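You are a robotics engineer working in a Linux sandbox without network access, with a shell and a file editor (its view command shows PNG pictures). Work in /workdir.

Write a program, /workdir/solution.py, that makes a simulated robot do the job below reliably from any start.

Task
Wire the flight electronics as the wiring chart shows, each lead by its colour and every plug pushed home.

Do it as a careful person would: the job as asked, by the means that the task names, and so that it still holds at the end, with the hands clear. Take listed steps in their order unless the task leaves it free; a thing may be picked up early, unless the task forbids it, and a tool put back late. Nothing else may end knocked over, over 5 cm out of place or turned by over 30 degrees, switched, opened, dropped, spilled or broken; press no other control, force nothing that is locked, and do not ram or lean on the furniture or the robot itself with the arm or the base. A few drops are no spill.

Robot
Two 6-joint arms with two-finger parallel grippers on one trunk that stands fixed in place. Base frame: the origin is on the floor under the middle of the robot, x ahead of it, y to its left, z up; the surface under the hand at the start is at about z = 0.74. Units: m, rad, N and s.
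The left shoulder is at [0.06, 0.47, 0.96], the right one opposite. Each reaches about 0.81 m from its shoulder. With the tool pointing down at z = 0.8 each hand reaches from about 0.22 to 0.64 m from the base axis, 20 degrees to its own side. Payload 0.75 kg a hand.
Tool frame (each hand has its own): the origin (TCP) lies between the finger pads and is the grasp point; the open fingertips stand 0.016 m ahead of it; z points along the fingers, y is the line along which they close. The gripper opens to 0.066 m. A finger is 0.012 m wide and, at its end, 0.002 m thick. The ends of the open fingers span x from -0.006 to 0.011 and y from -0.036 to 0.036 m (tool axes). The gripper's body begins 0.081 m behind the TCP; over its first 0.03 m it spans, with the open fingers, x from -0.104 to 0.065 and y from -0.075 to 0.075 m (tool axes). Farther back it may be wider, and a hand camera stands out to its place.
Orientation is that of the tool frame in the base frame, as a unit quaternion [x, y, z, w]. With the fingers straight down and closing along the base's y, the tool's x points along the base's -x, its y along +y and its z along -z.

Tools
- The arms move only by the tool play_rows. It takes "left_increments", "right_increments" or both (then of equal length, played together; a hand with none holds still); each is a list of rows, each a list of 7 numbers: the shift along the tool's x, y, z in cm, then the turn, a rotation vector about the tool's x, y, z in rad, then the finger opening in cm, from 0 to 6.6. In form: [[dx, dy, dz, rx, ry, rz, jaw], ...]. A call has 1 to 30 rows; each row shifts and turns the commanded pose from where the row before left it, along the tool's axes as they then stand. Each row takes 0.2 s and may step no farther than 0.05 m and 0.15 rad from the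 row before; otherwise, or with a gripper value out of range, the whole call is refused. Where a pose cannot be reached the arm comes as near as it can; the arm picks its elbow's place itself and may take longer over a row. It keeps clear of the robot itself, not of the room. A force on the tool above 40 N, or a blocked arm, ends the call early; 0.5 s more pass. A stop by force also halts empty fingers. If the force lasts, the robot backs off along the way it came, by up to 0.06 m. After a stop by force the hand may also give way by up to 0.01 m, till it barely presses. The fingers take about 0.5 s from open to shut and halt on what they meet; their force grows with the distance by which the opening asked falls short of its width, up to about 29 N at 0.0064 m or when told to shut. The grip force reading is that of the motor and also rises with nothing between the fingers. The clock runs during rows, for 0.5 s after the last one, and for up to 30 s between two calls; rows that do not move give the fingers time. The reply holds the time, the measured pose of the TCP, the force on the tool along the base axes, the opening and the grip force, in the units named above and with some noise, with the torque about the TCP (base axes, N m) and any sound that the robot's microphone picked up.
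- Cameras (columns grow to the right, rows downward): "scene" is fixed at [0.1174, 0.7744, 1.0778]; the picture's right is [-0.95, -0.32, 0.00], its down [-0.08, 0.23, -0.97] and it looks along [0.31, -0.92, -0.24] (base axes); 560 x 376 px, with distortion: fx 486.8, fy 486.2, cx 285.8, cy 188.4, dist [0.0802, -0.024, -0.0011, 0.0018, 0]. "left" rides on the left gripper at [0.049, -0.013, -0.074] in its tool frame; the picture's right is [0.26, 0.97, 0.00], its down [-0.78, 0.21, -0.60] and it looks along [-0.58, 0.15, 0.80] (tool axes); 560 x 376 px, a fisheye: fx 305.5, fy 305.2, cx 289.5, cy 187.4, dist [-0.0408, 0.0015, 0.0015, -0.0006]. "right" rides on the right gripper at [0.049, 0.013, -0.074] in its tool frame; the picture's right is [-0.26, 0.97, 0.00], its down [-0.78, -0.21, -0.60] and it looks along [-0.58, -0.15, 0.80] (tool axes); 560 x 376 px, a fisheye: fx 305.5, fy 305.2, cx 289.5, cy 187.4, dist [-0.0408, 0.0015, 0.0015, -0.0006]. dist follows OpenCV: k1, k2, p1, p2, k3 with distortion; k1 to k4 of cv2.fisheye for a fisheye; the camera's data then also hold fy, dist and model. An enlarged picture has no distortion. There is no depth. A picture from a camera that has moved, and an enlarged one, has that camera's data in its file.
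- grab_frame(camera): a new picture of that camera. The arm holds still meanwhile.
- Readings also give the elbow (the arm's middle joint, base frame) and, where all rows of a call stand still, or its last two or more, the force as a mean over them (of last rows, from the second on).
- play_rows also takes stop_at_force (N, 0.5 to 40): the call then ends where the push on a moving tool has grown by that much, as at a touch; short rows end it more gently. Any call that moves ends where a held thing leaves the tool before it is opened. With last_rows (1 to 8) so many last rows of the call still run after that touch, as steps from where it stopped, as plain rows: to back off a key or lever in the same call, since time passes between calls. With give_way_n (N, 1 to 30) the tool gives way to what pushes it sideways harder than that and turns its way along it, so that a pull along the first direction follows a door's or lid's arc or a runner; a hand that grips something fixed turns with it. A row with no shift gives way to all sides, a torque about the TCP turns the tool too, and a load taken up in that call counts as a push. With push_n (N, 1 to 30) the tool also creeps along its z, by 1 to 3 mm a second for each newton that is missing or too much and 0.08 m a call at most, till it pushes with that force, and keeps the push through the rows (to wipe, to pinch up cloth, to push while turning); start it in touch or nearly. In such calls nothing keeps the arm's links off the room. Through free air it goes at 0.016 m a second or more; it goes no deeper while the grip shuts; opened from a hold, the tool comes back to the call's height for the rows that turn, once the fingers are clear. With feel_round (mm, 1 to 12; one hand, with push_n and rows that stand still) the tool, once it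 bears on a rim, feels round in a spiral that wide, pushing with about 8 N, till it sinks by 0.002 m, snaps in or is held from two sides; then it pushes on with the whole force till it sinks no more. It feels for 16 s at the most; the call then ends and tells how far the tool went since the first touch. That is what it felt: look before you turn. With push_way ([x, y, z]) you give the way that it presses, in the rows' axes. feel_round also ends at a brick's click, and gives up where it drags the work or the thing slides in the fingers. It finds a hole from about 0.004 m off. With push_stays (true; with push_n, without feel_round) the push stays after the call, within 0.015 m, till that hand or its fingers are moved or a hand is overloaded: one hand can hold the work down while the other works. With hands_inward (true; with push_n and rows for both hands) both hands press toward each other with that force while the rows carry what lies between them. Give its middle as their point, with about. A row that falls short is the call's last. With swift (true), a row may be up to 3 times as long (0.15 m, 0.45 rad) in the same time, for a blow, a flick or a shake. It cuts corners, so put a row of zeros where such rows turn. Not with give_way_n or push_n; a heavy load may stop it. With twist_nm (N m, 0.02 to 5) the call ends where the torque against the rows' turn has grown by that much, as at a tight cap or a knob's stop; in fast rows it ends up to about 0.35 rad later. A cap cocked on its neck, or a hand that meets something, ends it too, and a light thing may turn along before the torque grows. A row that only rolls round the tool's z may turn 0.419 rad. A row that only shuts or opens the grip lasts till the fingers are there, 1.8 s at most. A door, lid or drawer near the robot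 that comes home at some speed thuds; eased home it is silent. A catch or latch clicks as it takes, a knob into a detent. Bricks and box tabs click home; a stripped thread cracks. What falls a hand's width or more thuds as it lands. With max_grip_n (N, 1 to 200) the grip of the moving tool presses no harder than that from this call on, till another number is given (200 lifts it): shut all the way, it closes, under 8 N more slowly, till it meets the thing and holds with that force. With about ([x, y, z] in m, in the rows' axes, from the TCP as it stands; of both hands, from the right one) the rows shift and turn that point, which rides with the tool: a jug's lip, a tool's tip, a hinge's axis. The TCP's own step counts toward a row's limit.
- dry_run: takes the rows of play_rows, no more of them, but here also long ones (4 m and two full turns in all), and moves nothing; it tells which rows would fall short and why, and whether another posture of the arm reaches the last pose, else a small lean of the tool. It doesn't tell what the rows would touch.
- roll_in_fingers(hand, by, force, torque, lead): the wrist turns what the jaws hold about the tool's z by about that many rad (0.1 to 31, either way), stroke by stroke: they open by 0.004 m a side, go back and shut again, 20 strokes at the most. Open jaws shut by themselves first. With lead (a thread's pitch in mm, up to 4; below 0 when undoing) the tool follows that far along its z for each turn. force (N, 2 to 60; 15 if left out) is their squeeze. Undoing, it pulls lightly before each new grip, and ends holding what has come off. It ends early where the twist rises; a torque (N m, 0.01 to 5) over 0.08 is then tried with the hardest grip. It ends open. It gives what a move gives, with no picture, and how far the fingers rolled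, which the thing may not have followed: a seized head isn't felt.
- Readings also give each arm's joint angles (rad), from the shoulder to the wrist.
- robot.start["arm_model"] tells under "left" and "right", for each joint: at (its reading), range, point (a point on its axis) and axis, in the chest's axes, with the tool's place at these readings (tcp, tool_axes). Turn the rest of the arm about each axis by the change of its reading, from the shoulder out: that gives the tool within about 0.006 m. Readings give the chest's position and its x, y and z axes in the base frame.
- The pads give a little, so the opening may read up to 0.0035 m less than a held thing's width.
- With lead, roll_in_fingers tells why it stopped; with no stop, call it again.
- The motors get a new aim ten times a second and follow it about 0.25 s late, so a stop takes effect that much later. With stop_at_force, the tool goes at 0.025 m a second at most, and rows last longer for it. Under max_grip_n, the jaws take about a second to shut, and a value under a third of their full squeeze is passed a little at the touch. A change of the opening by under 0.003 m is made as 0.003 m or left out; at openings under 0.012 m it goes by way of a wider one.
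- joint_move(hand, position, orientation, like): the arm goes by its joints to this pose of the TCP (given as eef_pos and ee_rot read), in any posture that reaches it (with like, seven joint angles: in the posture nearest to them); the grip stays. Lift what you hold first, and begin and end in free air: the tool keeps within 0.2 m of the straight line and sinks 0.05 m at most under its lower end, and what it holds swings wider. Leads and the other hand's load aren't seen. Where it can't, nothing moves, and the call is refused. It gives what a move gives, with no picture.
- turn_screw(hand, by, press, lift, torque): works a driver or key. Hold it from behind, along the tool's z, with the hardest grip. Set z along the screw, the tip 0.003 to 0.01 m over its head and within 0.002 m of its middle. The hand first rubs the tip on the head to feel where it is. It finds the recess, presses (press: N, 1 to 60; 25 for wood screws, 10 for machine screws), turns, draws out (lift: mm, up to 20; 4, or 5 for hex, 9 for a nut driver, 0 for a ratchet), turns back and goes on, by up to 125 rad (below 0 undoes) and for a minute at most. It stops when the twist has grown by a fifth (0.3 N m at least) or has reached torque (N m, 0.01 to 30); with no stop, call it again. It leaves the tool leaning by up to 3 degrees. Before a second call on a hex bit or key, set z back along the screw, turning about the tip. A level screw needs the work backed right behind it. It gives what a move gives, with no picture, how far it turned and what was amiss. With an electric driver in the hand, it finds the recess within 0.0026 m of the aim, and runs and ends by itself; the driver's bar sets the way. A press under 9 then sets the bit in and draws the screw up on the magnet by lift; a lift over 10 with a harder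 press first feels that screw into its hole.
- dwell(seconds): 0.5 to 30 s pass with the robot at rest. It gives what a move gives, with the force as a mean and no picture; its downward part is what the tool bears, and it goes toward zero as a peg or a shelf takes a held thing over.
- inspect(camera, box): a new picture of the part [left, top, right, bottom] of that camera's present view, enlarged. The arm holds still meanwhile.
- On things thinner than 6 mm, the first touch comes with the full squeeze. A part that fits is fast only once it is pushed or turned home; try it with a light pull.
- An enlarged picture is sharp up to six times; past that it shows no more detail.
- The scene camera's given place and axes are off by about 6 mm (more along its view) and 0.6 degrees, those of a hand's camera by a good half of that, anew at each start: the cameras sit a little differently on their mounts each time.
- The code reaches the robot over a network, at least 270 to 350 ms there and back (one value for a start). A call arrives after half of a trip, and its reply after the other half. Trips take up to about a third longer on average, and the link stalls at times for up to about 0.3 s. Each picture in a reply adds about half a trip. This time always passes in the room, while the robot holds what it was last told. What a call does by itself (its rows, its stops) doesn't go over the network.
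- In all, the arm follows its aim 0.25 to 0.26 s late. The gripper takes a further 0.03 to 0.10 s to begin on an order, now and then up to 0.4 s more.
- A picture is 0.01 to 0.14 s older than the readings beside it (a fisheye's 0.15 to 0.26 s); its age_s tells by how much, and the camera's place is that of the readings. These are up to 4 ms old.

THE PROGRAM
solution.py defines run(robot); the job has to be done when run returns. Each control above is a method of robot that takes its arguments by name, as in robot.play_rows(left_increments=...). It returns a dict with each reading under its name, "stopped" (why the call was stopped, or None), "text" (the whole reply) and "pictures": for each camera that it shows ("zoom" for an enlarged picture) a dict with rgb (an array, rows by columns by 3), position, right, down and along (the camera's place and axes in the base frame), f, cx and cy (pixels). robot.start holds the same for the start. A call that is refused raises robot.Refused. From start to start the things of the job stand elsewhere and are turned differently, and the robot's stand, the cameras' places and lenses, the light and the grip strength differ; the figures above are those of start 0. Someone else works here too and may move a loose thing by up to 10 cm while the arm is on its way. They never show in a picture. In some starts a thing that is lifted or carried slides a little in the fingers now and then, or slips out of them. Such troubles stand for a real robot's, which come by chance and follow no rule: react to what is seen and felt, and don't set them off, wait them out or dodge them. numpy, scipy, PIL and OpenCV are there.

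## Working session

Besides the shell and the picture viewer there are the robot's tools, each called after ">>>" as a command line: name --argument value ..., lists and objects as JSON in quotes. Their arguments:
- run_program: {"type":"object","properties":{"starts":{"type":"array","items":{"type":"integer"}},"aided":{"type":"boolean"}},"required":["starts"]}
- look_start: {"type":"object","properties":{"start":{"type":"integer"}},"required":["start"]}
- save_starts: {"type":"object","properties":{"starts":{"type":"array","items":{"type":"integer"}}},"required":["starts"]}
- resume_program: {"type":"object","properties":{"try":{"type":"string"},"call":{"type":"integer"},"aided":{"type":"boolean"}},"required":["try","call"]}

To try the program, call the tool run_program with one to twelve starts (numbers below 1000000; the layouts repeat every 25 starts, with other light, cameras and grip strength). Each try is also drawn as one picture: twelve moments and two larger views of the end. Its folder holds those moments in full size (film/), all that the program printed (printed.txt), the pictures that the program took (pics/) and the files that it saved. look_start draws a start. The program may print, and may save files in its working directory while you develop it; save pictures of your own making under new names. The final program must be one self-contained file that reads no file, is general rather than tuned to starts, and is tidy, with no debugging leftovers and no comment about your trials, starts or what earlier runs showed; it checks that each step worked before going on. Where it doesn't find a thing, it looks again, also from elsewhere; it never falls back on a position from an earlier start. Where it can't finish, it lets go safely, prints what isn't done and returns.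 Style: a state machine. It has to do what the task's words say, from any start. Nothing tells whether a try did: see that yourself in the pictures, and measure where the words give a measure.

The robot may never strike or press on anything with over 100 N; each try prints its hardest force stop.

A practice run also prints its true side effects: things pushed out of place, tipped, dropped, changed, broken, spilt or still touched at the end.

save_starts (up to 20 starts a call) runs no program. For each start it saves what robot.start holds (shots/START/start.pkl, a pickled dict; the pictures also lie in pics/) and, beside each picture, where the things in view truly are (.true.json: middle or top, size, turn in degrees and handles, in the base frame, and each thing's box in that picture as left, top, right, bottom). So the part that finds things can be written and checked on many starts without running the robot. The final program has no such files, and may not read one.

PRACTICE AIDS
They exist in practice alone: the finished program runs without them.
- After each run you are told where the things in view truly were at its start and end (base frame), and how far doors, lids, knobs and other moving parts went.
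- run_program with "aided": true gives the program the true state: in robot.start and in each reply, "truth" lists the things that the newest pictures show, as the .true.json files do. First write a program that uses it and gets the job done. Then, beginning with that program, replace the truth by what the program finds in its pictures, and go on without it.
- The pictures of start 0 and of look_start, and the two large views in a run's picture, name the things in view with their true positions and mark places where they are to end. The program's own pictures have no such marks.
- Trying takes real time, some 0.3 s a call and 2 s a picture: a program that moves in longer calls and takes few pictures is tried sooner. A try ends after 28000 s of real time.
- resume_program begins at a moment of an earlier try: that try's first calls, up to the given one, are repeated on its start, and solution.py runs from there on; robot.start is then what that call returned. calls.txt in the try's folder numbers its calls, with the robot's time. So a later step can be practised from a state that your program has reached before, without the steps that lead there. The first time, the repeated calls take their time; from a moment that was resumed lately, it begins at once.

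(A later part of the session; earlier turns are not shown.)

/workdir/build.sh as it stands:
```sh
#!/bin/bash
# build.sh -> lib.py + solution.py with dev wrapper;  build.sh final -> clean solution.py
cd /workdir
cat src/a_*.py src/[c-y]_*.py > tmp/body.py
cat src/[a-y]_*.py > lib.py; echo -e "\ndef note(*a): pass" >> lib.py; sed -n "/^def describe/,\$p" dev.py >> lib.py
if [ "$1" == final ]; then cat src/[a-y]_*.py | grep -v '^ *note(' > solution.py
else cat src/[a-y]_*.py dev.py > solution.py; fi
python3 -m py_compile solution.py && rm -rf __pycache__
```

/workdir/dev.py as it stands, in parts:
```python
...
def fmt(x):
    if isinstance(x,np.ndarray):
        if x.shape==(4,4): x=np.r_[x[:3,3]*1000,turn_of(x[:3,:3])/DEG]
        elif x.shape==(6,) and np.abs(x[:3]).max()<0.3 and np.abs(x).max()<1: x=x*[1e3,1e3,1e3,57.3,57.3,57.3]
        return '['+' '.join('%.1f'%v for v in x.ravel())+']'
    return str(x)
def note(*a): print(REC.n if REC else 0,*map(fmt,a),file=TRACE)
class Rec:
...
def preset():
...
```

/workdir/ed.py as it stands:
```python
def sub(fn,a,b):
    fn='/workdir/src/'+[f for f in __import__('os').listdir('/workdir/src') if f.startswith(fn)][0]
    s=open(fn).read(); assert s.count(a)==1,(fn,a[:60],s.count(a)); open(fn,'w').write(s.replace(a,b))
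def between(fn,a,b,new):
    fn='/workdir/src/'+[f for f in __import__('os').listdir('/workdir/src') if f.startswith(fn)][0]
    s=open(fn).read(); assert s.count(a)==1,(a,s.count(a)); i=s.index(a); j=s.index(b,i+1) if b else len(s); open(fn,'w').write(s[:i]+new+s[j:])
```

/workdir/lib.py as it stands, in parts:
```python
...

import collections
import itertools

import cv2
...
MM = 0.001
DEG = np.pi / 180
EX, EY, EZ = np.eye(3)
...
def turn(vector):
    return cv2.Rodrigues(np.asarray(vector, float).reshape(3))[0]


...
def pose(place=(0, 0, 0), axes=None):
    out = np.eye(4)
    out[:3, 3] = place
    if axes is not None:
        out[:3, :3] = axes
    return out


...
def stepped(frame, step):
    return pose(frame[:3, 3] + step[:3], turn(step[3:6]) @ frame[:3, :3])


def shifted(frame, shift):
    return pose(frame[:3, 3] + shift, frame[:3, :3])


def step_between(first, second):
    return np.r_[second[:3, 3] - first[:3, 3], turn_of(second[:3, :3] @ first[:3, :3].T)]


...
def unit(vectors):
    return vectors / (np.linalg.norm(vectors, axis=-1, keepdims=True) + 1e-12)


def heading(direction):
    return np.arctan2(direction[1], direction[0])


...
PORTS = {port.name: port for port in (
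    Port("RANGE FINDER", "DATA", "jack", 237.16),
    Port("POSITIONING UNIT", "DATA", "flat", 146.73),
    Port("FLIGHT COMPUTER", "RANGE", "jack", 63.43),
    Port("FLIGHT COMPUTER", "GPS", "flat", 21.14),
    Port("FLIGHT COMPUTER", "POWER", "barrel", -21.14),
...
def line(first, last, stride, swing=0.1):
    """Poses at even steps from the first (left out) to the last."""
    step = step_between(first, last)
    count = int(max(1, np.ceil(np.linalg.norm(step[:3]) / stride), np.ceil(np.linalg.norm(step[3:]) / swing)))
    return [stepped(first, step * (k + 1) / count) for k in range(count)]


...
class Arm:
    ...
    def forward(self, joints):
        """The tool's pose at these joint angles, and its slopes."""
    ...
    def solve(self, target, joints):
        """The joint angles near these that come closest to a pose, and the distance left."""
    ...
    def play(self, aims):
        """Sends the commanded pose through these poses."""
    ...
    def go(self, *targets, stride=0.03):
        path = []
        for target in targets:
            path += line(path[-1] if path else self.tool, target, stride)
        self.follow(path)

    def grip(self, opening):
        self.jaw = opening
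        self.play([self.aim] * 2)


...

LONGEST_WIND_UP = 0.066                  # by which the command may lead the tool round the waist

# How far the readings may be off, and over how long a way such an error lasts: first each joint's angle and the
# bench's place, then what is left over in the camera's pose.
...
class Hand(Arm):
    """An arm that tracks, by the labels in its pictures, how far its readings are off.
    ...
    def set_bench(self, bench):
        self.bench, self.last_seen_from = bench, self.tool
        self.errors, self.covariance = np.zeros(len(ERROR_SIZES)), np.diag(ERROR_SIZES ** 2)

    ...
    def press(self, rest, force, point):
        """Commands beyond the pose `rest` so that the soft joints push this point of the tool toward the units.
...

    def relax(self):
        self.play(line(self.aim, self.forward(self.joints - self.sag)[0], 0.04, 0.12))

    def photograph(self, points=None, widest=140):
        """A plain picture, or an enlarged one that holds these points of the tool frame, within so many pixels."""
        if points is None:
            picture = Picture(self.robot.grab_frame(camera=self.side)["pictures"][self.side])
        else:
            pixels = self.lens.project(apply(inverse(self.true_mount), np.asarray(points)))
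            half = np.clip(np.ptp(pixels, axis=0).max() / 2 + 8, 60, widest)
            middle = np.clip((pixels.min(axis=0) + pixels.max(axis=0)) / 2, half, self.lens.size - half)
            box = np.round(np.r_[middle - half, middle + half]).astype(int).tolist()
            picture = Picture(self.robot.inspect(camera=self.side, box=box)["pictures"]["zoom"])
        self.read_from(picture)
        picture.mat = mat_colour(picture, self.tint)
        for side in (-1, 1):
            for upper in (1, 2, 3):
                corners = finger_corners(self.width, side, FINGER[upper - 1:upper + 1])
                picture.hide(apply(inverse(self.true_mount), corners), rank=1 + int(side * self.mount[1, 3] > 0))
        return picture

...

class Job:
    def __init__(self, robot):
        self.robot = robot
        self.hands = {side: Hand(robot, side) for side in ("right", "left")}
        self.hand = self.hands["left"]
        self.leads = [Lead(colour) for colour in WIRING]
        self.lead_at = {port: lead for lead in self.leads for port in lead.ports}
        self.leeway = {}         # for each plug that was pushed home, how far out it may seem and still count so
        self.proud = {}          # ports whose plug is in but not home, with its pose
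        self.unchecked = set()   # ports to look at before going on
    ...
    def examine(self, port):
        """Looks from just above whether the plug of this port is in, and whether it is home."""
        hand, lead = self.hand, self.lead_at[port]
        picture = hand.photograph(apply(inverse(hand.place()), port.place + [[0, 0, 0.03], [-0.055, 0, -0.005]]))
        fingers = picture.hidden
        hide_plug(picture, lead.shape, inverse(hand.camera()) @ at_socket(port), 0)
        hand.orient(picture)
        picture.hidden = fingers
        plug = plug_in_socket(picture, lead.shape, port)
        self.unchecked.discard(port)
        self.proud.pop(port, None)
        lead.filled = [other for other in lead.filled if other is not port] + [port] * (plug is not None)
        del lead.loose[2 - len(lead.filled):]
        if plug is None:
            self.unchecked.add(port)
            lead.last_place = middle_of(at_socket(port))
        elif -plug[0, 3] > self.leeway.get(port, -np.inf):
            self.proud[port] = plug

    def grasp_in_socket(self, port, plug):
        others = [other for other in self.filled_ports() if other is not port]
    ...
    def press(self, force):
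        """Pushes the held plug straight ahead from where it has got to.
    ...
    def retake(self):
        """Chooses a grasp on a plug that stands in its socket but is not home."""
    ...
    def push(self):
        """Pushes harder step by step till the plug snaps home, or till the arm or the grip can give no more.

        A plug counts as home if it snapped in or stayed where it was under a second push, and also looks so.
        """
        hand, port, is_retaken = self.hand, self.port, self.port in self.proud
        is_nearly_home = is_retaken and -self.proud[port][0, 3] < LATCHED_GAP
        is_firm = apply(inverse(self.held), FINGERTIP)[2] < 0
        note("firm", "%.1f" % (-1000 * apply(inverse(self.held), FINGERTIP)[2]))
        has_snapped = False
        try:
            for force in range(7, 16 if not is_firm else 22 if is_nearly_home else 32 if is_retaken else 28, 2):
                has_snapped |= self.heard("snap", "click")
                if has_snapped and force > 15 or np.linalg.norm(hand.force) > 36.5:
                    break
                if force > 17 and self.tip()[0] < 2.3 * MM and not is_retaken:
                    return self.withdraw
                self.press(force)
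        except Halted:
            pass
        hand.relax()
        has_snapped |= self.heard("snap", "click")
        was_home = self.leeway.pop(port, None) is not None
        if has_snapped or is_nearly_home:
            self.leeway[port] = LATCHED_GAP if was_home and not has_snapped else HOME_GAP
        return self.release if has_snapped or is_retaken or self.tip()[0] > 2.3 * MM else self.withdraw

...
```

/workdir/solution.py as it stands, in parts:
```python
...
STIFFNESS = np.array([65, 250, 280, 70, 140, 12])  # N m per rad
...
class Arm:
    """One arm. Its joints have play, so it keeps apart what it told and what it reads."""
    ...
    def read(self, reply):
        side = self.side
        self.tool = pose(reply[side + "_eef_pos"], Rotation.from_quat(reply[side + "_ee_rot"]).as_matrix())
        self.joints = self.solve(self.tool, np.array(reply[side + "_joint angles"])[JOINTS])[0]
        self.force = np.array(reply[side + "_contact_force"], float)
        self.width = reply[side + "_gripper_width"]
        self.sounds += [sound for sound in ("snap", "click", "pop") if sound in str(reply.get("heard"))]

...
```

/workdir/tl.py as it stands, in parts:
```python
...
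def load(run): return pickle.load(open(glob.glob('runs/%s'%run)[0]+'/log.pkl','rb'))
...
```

```bash
cd /workdir; cat > e2.py <<'E'
from ed import *
sub('f_','''    def relax(self):
        self.play(line(self.aim, self.forward(self.joints - self.sag)[0], 0.04, 0.12))
''','''    def relax(self):
        """Takes the push off. Near its force limit the robot may have done so unasked; a small step shows that."""
        push = self.force
        if np.linalg.norm(push) > NEAR_FORCE_LIMIT:
            step = step_between(self.aim, self.forward(self.joints - self.sag)[0]) / 8
            self.play([stepped(self.aim, step)])
            if self.force @ push < push @ push / 3:
                note("EASED", push, self.force)
                self.aim = stepped(self.tool, step)
                self.aim_joints = self.solve(self.aim, self.joints)[0]
        self.play(line(self.aim, self.forward(self.joints - self.sag)[0], 0.04, 0.12))
''')
sub('f_','''by which the command may lead the tool round the waist
''','''by which the command may lead the tool round the waist
NEAR_FORCE_LIMIT = 34                    # N
''')
sub('j_','''            self.proud[port] = plug

''','''            self.proud[port] = straightened(plug)

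''')
sub('j_','''class Job:
''','''def straightened(plug):
    """The pose at which to take a plug that stands in its socket: one that is askew is set straight by the grip."""
    yaw = heading(plug[:3, 0])
    return pose(plug[:3, 3], turn((np.clip(yaw, -2 * DEG, 2 * DEG) - yaw) * EZ) @ plug[:3, :3])


class Job:
''')
E
PYTHONPATH=. python3 e2.py; grep -n "relax()" src/*.py; cp dev_clean.py dev.py; cat >> dev.py <<'E'
PRESET=list(PORTS); preset()
_i=Job.__init__
def _p(s,r): _i(s,r); s.is_reviewed=False
Job.__init__=_p
E
./build.sh
```

```text
src/j_job.py:570:            hand.relax()
src/j_job.py:681:        self.hand.relax()
src/j_job.py:716:        hand.relax()
```

>>> resume_program --try "035_start183" --call 672

```text
start 183: the program ran to its end; ended at 1742 s after 364 calls; force stops 4, the hardest at 40 N; side effects: none; picture: runs/039_start183/film.png
truly, at the start (base frame, m): green lead middle [0.386, 0.091, 0.742]; green plug middle [0.507, 0.124, 0.745], turned -88.0 degrees; green plug middle [0.509, 0.068, 0.745], turned -88.0 degrees; blue lead middle [0.345, 0.177, 0.742]; blue plug middle [0.463, 0.213, 0.745], turned -86.0 degrees; blue plug middle [0.467, 0.157, 0.745], turned -86.0 degrees; red lead middle [0.36, -0.166, 0.743]; red plug middle [0.481, -0.165, 0.746], turned -99.0 degrees; red plug middle [0.473, -0.22, 0.746], turned -104.0 degrees; yellow lead middle [0.366, -0.076, 0.743]; yellow plug middle [0.47, -0.006, 0.746], turned -69.0 degrees; yellow plug middle [0.489, -0.058, 0.746], turned -72.0 degrees; orange lead middle [0.388, -0.377, 0.743]; orange plug middle [0.506, -0.361, 0.746], turned -93.0 degrees; orange plug middle [0.51, -0.417, 0.746], turned -97.0 degrees; white lead middle [0.368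, -0.303, 0.743]
truly, at the end (base frame, m): green lead middle [0.432, 0.131, 0.755]; green plug middle [0.548, 0.22, 0.772], turned -90.0 degrees; green plug middle [0.548, 0.048, 0.772], turned -89.0 degrees; blue lead middle [0.429, 0.063, 0.754]; blue plug middle [0.546, 0.13, 0.772], turned -90.0 degrees; blue plug middle [0.546, 0.006, 0.772], turned -90.0 degrees; red lead middle [0.432, -0.112, 0.754]; red plug middle [0.546, -0.036, 0.772], turned -90.0 degrees; red plug middle [0.546, -0.153, 0.772], turned -90.0 degrees; yellow lead middle [0.444, -0.18, 0.756]; yellow plug middle [0.547, -0.078, 0.772], turned -90.0 degrees; yellow plug middle [0.547, -0.315, 0.772], turned -90.0 degrees; orange lead middle [0.427, -0.226, 0.755]; orange plug middle [0.546, -0.197, 0.772], turned -90.0 degrees; orange plug middle [0.546, -0.272, 0.772], turned -90.0 degrees; white lead middle [0.427, -0.41, 0.755]
truly, parts that move: tweezer arm turns from 0 (shut) to 3 (open) degrees: -0 at the start, -0 to -0 on the way, -0 at the end
```

```bash
cd /workdir; grep -n -A22 "===== blue FLIGHT" runs/039_start183/trace.txt | cut -c1-170 | grep -v " fix " | head -40; grep -c EASED runs/039_start183/trace.txt; cp dev_clean.py dev.py; cat >> dev.py <<'E'
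def run(robot):
    global REC
    REC=Rec(robot)
    hand=Hand(REC,'left'); hand.jaw=0.0; hand.set_bench(pose([0.563,0,0.737]))
    play=hand.play; hand.play=lambda aims: setattr(hand,'aim',aims[-1])
    hand.press(hand.tool,21,np.array([0,0,0.01])); hand.play=play
    hand.aim_joints=hand.solve(hand.aim,hand.joints)[0]; hand.force=np.array(robot.start['left_contact_force'])
    before=hand.tool; print('wind-up',fmt(step_between(hand.tool,hand.aim)))
    hand.relax(); print('moved',fmt(step_between(before,hand.tool)),hand.force)
    hand.grip(0.02); hand.go(shifted(hand.tool,0.04*EZ),stride=0.015); print('rose',fmt(step_between(before,hand.tool)),hand.force)
    print(TRACE.getvalue())
E
./build.sh
```

```text
167:124 ===== blue FLIGHT COMPUTER GPS (retake)
168-124 STATE take
170-126 gap FLIGHT COMPUTER GPS [1.8 9.8] [-1.8 -0.5 -0.2 -0.2 0.1 7.9]
171-127 descended [1.0 -1.5 1.8 -0.4 -0.3 -0.2]
172-129 gripped [-0.2 0.0 -3.7 -0.3 -0.0 -0.4] width 16.0
173-129 STATE lean
175-130 held [-15.0 0.9 17.9 -0.8 -146.7 0.9] 0.74 tip [7.0 0.6 -0.4 0.3 -1.8 2.4]
176-131 leant [6.8 0.6 -0.4 0.4 -1.4 2.5]
177-131 STATE push
178-131 firm 10.7
179-132 push 7 [7.8 0.1 -0.9 0.2 -1.8 2.3] [3.8 -16.7 -0.7] rise -1.1
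180-133 push 9 [8.1 0.3 -0.9 0.4 -1.8 2.0] [-6.4 -2.3 -3.0] rise -1.7
181-134 push 11 [8.2 0.5 -0.8 0.7 -1.7 1.6] [-15.4 5.1 -1.7] rise -1.7
182-135 push 13 [8.9 0.8 -0.6 0.6 -1.8 1.8] [1.6 -20.8 -3.5] rise -1.6
183-136 push 15 [8.8 1.2 -0.5 0.6 -1.2 1.7] [-27.0 17.0 -3.3] rise -1.5
184-137 push 17 [9.1 1.2 -0.4 0.6 -1.2 2.0] [-16.2 2.4 -2.8] rise -1.0
185-138 push 19 [9.3 1.1 -0.5 0.6 -1.1 2.0] [-13.4 -2.2 0.2] rise -1.0
186-139   TEXT t=1410 stopped in row 1 (left hand): the force on the tool passed its limit at 40 N (the readings are from after the stop); the commanded pose is now the m
187-140 STATE release
189-144 gap FLIGHT COMPUTER GPS [0.2 9.9] [-0.2 0.1 -0.2 1.4 0.5 0.2]
--
414:318 ===== blue FLIGHT COMPUTER GPS (retake)
415-318 STATE take
417-320 gap FLIGHT COMPUTER GPS [-0.1 9.5] [0.1 0.2 -0.3 1.3 -0.4 -0.0]
418-321 descended [0.3 0.1 -1.4 -0.6 -0.4 0.1]
419-322 gripped [0.4 0.0 -1.2 -0.6 -0.3 0.3] width 16.0
420-322 STATE lean
422-323 held [-12.7 0.5 19.1 0.8 -145.5 1.3] 0.79 tip [8.8 0.4 -0.3 0.7 -0.8 -0.1]
423-324 leant [8.4 0.4 -0.8 0.6 -0.6 -0.0]
424-324 STATE push
425-324 firm 8.9
426-325 push 7 [8.7 0.3 -1.0 0.6 -0.8 -0.0] [-6.4 -1.3 2.0] rise -1.1
427-326 push 9 [8.8 0.6 -1.0 0.7 -0.7 0.0] [-9.8 0.5 1.0] rise -1.4
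428-327 push 11 [8.8 0.6 -1.0 0.8 -0.7 -0.1] [-14.4 4.1 -0.3] rise -1.4
429-328 push 13 [9.2 0.5 -1.0 0.5 -0.9 -0.2] [1.9 -21.3 -0.9] rise -1.4
430-329 push 15 [8.8 0.7 -0.8 0.7 -0.6 -0.4] [-25.2 15.2 -2.4] rise -1.4
431-330 push 17 [8.9 0.8 -0.7 0.8 -0.5 -0.2] [-30.3 17.9 -1.8] rise -1.0
432-331 push 19 [9.2 0.6 -0.9 0.7 -0.4 -0.1] [-9.7 -8.3 -0.8] rise -0.9
433-332 push 21 [9.2 0.5 -0.8 0.5 -0.4 -0.0] [-14.6 -1.0 0.8] rise -1.1
434-333 STATE release
0
```

>>> resume_program --try "035_start183" --call 567

```text
start 183: the program ran to its end; ended at 1043 s after 6 calls; force stops 0; side effects: none; picture: runs/040_start183/film.png
truly, at the start (base frame, m): green lead middle [0.386, 0.091, 0.742]; green plug middle [0.507, 0.124, 0.745], turned -88.0 degrees; green plug middle [0.509, 0.068, 0.745], turned -88.0 degrees; blue lead middle [0.345, 0.177, 0.742]; blue plug middle [0.463, 0.213, 0.745], turned -86.0 degrees; blue plug middle [0.467, 0.157, 0.745], turned -86.0 degrees; red lead middle [0.36, -0.166, 0.743]; red plug middle [0.481, -0.165, 0.746], turned -99.0 degrees; red plug middle [0.473, -0.22, 0.746], turned -104.0 degrees; yellow lead middle [0.366, -0.076, 0.743]; yellow plug middle [0.47, -0.006, 0.746], turned -69.0 degrees; yellow plug middle [0.489, -0.058, 0.746], turned -72.0 degrees; orange lead middle [0.388, -0.377, 0.743]; orange plug middle [0.506, -0.361, 0.746], turned -93.0 degrees; orange plug middle [0.51, -0.417, 0.746], turned -97.0 degrees; white lead middle [0.368, -0.303, 0.743]
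truly, at the end (base frame, m): green lead middle [0.41, 0.075, 0.748]; green plug middle [0.519, 0.093, 0.746], turned -101.0 degrees; green plug middle [0.542, 0.048, 0.772], turned -90.0 degrees; blue lead middle [0.428, 0.069, 0.756]; blue plug middle [0.545, 0.13, 0.772], turned -90.0 degrees; blue plug middle [0.545, 0.006, 0.772], turned -90.0 degrees; red lead middle [0.431, -0.111, 0.755]; red plug middle [0.545, -0.036, 0.772], turned -90.0 degrees; red plug middle [0.546, -0.153, 0.772], turned -89.0 degrees; yellow lead middle [0.444, -0.179, 0.757]; yellow plug middle [0.547, -0.078, 0.772], turned -90.0 degrees; orange lead middle [0.427, -0.226, 0.757]; orange plug middle [0.545, -0.197, 0.773], turned -90.0 degrees; white lead middle [0.427, -0.41, 0.756]; white plug middle [0.545, -0.445, 0.772], turned -90.0 degrees; wiring chart middle [0.769, -0.125, 0.883], turned -87.0 degrees
wind-up [53.1 48.2 17.0 -0.8 -3.5 5.2]
moved [-1.1 0.2 0.0 0.3 0.1 -0.3] [-1.3  0.6 -2.1]
rose [-0.3 1.6 41.2 0.6 -0.0 -0.0] [ 2.3 -2.1 -5.8]
3 EASED [-36.1 17.7 1.0] [-3.8 5.3 0.3]
```

```bash
cd /workdir; cp sol_035.py solution.py; cat > t_waist.py <<'E'
import pickle,glob,numpy as np,lib as G
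rows=[]
for f in sorted(glob.glob('runs/03[3-9]_*/log.pkl'))[::2]:
    st,L=pickle.load(open(f,'rb'))
    class R: start=st
    if 'arm_model' not in st: continue
    arms={s:G.Arm(R,s) for s in ('left','right')}
    for i,(n,k,o,_) in enumerate(L):
        if n!='play_rows': continue
        for s,a in arms.items():
            if s+'_increments' not in k: continue
            for r in k[s+'_increments']: a.aim=a.aim@G.pose(np.array(r[:3])/100,G.turn(r[3:6]))
            a.read(o)
            if o['stopped']: a.aim=a.tool; continue
            F=a.force
            if np.linalg.norm(F)<22: continue
            aj=a.solve(a.aim,a.joints)[0]; J=a.forward(a.joints)[1]
            tq=-J.T@np.r_[F,o[s+'_torque']]; tq0=-J[:3].T@F
            rows.append(np.r_[aj-a.joints+G.SAG,tq/G.STIFFNESS,tq0[0]/G.STIFFNESS[0],np.linalg.norm(F),np.linalg.norm((a.aim-a.tool)[:3,3])])
rows=np.array(rows); np.set_printoptions(suppress=True,precision=3,linewidth=200)
print(len(rows))
for j in range(6):
    e=rows[:,6+j]-rows[:,j]; print(j,'cmd range',np.percentile(rows[:,j],[0,5,50,95,100]),'err',np.percentile(e,[0,1,50,99,100]))
print('waist by force only',np.percentile(rows[:,12]-rows[:,0],[0,1,50,99,100]))
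hi=rows[rows[:,13]>34]; print(len(hi),'waist windup',np.percentile(abs(hi[:,0]),[0,5,25,50,75,100]),'tool windup',np.percentile(hi[:,14],[0,5,25,50,75,100]))
E
python3 t_waist.py
```

```text
520
0 cmd range [-0.12  -0.107 -0.072 -0.003  0.005] err [-0.046 -0.03   0.006  0.034  0.044]
1 cmd range [-0.038 -0.021 -0.003  0.009  0.016] err [-0.032 -0.028 -0.016  0.029  0.038]
2 cmd range [-0.052 -0.039 -0.017  0.02   0.052] err [-0.072 -0.062 -0.012  0.007  0.023]
3 cmd range [-0.048 -0.04  -0.025 -0.001  0.009] err [-0.017 -0.014 -0.     0.019  0.025]
4 cmd range [-0.049 -0.036 -0.022 -0.006  0.008] err [-0.032 -0.028 -0.011  0.044  0.051]
5 cmd range [-0.019 -0.006  0.005  0.014  0.023] err [-0.033 -0.02   0.001  0.021  0.026]
waist by force only [-0.043 -0.031  0.007  0.035  0.046]
23 waist windup [0.058 0.065 0.095 0.103 0.105 0.112] tool windup [0.041 0.046 0.069 0.071 0.073 0.075]
```

```bash
cd /workdir; cat >> t_waist.py <<'E'
big=rows[abs(rows[:,0])>0.05]; r=big[:,12]/big[:,0]
print(len(big),'ratio',np.percentile(r,[0,1,5,25,50,75,100]))
print(np.sort(hi[:,12]/hi[:,0]))
print(np.sort(abs(hi[:,12])))
E
sed -i "s/\[::2\]//; s/03\[3-9\]/03[1-9]/" t_waist.py; python3 t_waist.py | tail -14
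```

```text
3 cmd range [-0.05  -0.039 -0.023  0.     0.018] err [-0.021 -0.016 -0.001  0.02   0.032]
4 cmd range [-0.052 -0.036 -0.021 -0.005  0.022] err [-0.045 -0.03  -0.011  0.041  0.055]
5 cmd range [-0.021 -0.006  0.005  0.015  0.03 ] err [-0.033 -0.022  0.     0.019  0.026]
waist by force only [-0.051 -0.031  0.006  0.037  0.051]
125 waist windup [0.011 0.042 0.086 0.099 0.104 0.115] tool windup [0.031 0.038 0.055 0.069 0.072 0.076]
1616 ratio [0.109 0.438 0.642 0.818 0.904 0.984 1.565]
[0.612 0.629 0.633 0.672 0.673 0.673 0.679 0.68  0.682 0.684 0.715 0.718 0.734 0.766 0.771 0.771 0.776 0.782 0.786 0.79  0.796 0.796 0.798 0.808 0.811 0.816 0.816 0.817 0.818 0.82  0.826 0.827 0.831
 0.841 0.842 0.842 0.847 0.85  0.854 0.859 0.86  0.863 0.865 0.87  0.878 0.879 0.881 0.883 0.884 0.884 0.884 0.885 0.887 0.889 0.89  0.893 0.895 0.896 0.898 0.9   0.907 0.912 0.919 0.921 0.923 0.928
 0.929 0.929 0.93  0.93  0.938 0.945 0.947 0.948 0.965 0.966 0.967 0.971 0.972 0.973 0.973 0.978 0.98  0.983 0.984 0.986 0.987 0.989 0.99  0.994 0.997 0.998 0.998 0.999 1.006 1.009 1.013 1.014 1.014
 1.017 1.021 1.021 1.023 1.026 1.04  1.044 1.059 1.06  1.066 1.067 1.068 1.07  1.075 1.084 1.091 1.096 1.097 1.123 1.133 1.169 1.178 1.187 1.194 1.263 1.916]
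[0.01  0.014 0.021 0.041 0.041 0.042 0.044 0.044 0.048 0.053 0.055 0.055 0.055 0.057 0.057 0.06  0.062 0.063 0.064 0.064 0.066 0.066 0.067 0.067 0.067 0.068 0.068 0.068 0.07  0.07  0.071 0.071 0.071
 0.072 0.072 0.073 0.075 0.075 0.076 0.076 0.077 0.077 0.078 0.079 0.079 0.079 0.08  0.08  0.08  0.08  0.081 0.081 0.081 0.081 0.082 0.082 0.083 0.083 0.083 0.083 0.084 0.084 0.084 0.084 0.085 0.085
 0.085 0.085 0.086 0.086 0.086 0.086 0.087 0.087 0.087 0.087 0.087 0.087 0.088 0.09  0.09  0.09  0.09  0.09  0.091 0.092 0.092 0.093 0.093 0.093 0.093 0.094 0.095 0.095 0.095 0.096 0.097 0.097 0.098
 0.099 0.099 0.1   0.1   0.1   0.102 0.102 0.102 0.102 0.104 0.104 0.105 0.106 0.107 0.107 0.107 0.107 0.109 0.11  0.111 0.111 0.112 0.113 0.114 0.119 0.127]
```

```bash
cd /workdir; cat > t_stop.py <<'E'
import pickle,glob,numpy as np,lib as G
np.set_printoptions(suppress=True,precision=1,linewidth=200)
for f in sorted(glob.glob('runs/03[0-9]_*/log.pkl')):
    st,L=pickle.load(open(f,'rb'))
    class R: start=st
    if 'arm_model' not in st: continue
    arms={s:G.Arm(R,s) for s in ('left','right')}; prev={}
    for i,(n,k,o,_) in enumerate(L):
        if n!='play_rows': continue
        for s,a in arms.items():
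            if s+'_increments' not in k: continue
            if o['stopped'] and 'force' in o['stopped'] and s in prev:
                a.read(o); J=a.forward(a.joints)[1]; P=np.array(prev[s][s+'_contact_force'])
                w=lambda F:-1000*J[:3,0]@F/65
                print(f[5:17],i+1,s[0],P,a.force,'waist %.0f -> %.0f'%(w(P),w(a.force)),'dot %.2f'%(a.force@G.unit(P)/40))
                txt=o['stopped']
            prev[s]=o
print(txt)
E
python3 t_stop.py
```

```text
030_start26/ 339 l [-20.9   3.9  -1.2] [-12.6  14.3   1.2] waist -107 -> 24 dot 0.37
030_start32/ 735 r [-29.8 -11.6  -2.4] [-4.5 -4.8  0.5] waist -92 -> 9 dot 0.15
030_start32/ 884 l [-27.   10.7   2.5] [ 1.1 -2.   1.9] waist -95 -> -8 dot -0.04
030_start62/ 193 l [-31.9  14.2   3. ] [-14.1  15.2   1.2] waist -98 -> 23 dot 0.48
031_start73/ 225 l [-29.2  12.6  -0.5] [-5.6  7.6  0.2] waist -97 -> 20 dot 0.20
031_start82/ 593 l [-25.9   8.2   4.1] [ 6.2 -9.1  3.4] waist -106 -> -27 dot -0.20
031_start84/ 347 l [-32.2  13.7   2.7] [ 1.7 -2.7  1.5] waist -106 -> -9 dot -0.06
032_start101 326 l [-27.9  11.4   1.6] [-11.7  14.3   0.1] waist -97 -> 29 dot 0.41
032_start107 568 l [-23.9  12.1  -4.1] [ 4.4 -3.9 -0.6] waist -79 -> 2 dot -0.14
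032_start108 475 l [-6.6  6.   8.3] [-4.7  4.9  4.5] waist 4 -> 7 dot 0.20
032_start92/ 166 l [-31.9  16.6   2. ] [ 3.6 -4.4  2. ] waist -87 -> -9 dot -0.13
032_start95/ 82 l [-31.8  15.7   4.9] [  7.7 -10.7   2.3] waist -98 -> -26 dot -0.28
032_start96/ 85 l [-15.9  -0.4  -5.3] [-13.6  18.5   2. ] waist -115 -> 40 dot 0.30
032_start96/ 175 l [-27.9  11.8   1. ] [-6.9  7.2  0.8] waist -92 -> 9 dot 0.23
032_start99/ 211 r [-20.5  -7.6  -4.8] [-13.4 -15.3   0.5] waist -77 -> 27 dot 0.43
033_start126 323 l [-32.3  16.    2.6] [-10.3  14.2  -0.2] waist -92 -> 38 dot 0.39
033_start137 265 l [-16.9  -2.    3.3] [ 0.5 -0.2  2.4] waist -122 -> 2 dot -0.00
033_start137 281 l [-16.1   4.3  -1.3] [-0.6 -0.8  1.2] waist -70 -> -10 dot 0.01
033_start139 469 l [-31.9  14.    3.4] [ 8.3 -7.3  0.5] waist -102 -> -1 dot -0.26
039_start183 120 l [-34.   19.1  -2.9] [ 11.5 -11.8   2.7] waist -77 -> -14 dot -0.40
039_start183 139 l [-13.4  -2.2   0.2] [ 12.4 -17.    0.9] waist -111 -> -38 dot -0.24
039_start183 159 r [-28.8 -13.1   3.1] [7.7 8.5 2.1] waist -92 -> -13 dot -0.26
039_start183 179 r [-33.3 -12.3   2.5] [-3.9 -4.1  0.2] waist -107 -> 7 dot 0.13
stopped in row 1 (right hand): the force on the tool passed its limit at 40 N (the readings are from after the stop); the commanded pose is now the measured one
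```

```bash
cd /workdir; cat > e2.py <<'E'
from ed import *
between('f_','''    def relax(self):
''','''    def photograph(''','''    def relax(self):
        """Takes the push off. Near its force limit the robot may do so unasked: the force falls with no way made."""
        push, before = self.force, self.tool
        if np.linalg.norm(push) > NEAR_FORCE_LIMIT:
            with contextlib.suppress(Halted):
                self.play([self.aim] * 8)
            note("WAITED", push, self.force, step_between(before, self.tool))
            if self.force @ push < 0.67 * push @ push and (before - self.tool)[:3, 3] @ unit(push) < MM:
                note("EASED")
                self.aim, self.aim_joints = self.tool, self.joints
        self.play(line(self.aim, self.forward(self.joints - self.sag)[0], 0.04, 0.12))

''')
sub('f_','NEAR_FORCE_LIMIT = 34                    # N','NEAR_FORCE_LIMIT = 36.5                  # N; a little above this the robot stops')
sub('j_','np.linalg.norm(hand.force) > 36.5','np.linalg.norm(hand.force) > NEAR_FORCE_LIMIT')
sub('a_','import collections\n','import collections\nimport contextlib\n')
E
PYTHONPATH=. python3 e2.py; ./build.sh; awk 'length>120 && !/note\(/' src/*.py | head -3 | cut -c1-60
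```

```text
(no output)
```

>>> resume_program --try "035_start183" --call 567

```text
start 183: the program ran to its end; ended at 1044 s after 6 calls; force stops 0; side effects: none; picture: runs/041_start183/film.png
truly, at the start (base frame, m): green lead middle [0.386, 0.091, 0.742]; green plug middle [0.507, 0.124, 0.745], turned -88.0 degrees; green plug middle [0.509, 0.068, 0.745], turned -88.0 degrees; blue lead middle [0.345, 0.177, 0.742]; blue plug middle [0.463, 0.213, 0.745], turned -86.0 degrees; blue plug middle [0.467, 0.157, 0.745], turned -86.0 degrees; red lead middle [0.36, -0.166, 0.743]; red plug middle [0.481, -0.165, 0.746], turned -99.0 degrees; red plug middle [0.473, -0.22, 0.746], turned -104.0 degrees; yellow lead middle [0.366, -0.076, 0.743]; yellow plug middle [0.47, -0.006, 0.746], turned -69.0 degrees; yellow plug middle [0.489, -0.058, 0.746], turned -72.0 degrees; orange lead middle [0.388, -0.377, 0.743]; orange plug middle [0.506, -0.361, 0.746], turned -93.0 degrees; orange plug middle [0.51, -0.417, 0.746], turned -97.0 degrees; white lead middle [0.368, -0.303, 0.743]
truly, at the end (base frame, m): green lead middle [0.41, 0.075, 0.748]; green plug middle [0.519, 0.093, 0.746], turned -101.0 degrees; green plug middle [0.542, 0.048, 0.772], turned -90.0 degrees; blue lead middle [0.428, 0.069, 0.756]; blue plug middle [0.545, 0.13, 0.772], turned -90.0 degrees; blue plug middle [0.545, 0.006, 0.772], turned -90.0 degrees; red lead middle [0.431, -0.111, 0.755]; red plug middle [0.545, -0.036, 0.772], turned -90.0 degrees; red plug middle [0.546, -0.153, 0.772], turned -89.0 degrees; yellow lead middle [0.444, -0.179, 0.757]; yellow plug middle [0.547, -0.078, 0.772], turned -90.0 degrees; orange lead middle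 [0.427, -0.226, 0.757]; orange plug middle [0.545, -0.197, 0.773], turned -90.0 degrees; white lead middle [0.427, -0.41, 0.756]; white plug middle [0.545, -0.358, 0.773], turned -90.0 degrees; white plug middle [0.545, -0.445, 0.772], turned -90.0 degrees
wind-up [53.1 48.2 17.0 -0.8 -3.5 5.2]
moved [-0.8 0.0 0.1 0.2 0.1 -0.3] [-9.9  9.1 -3.2]
rose [0.7 0.8 41.1 0.5 -0.0 -0.0] [ 4.7 -4.5 -5.5]
3 WAITED [-36.1 17.7 1.0] [8.1 -8.5 1.2] [-0.2 0.0 -0.1 0.0 0.0 0.0]
3 EASED
```

```bash
cd /workdir; cp dev_clean.py dev.py; ./build.sh
```

```text
(no output)
```

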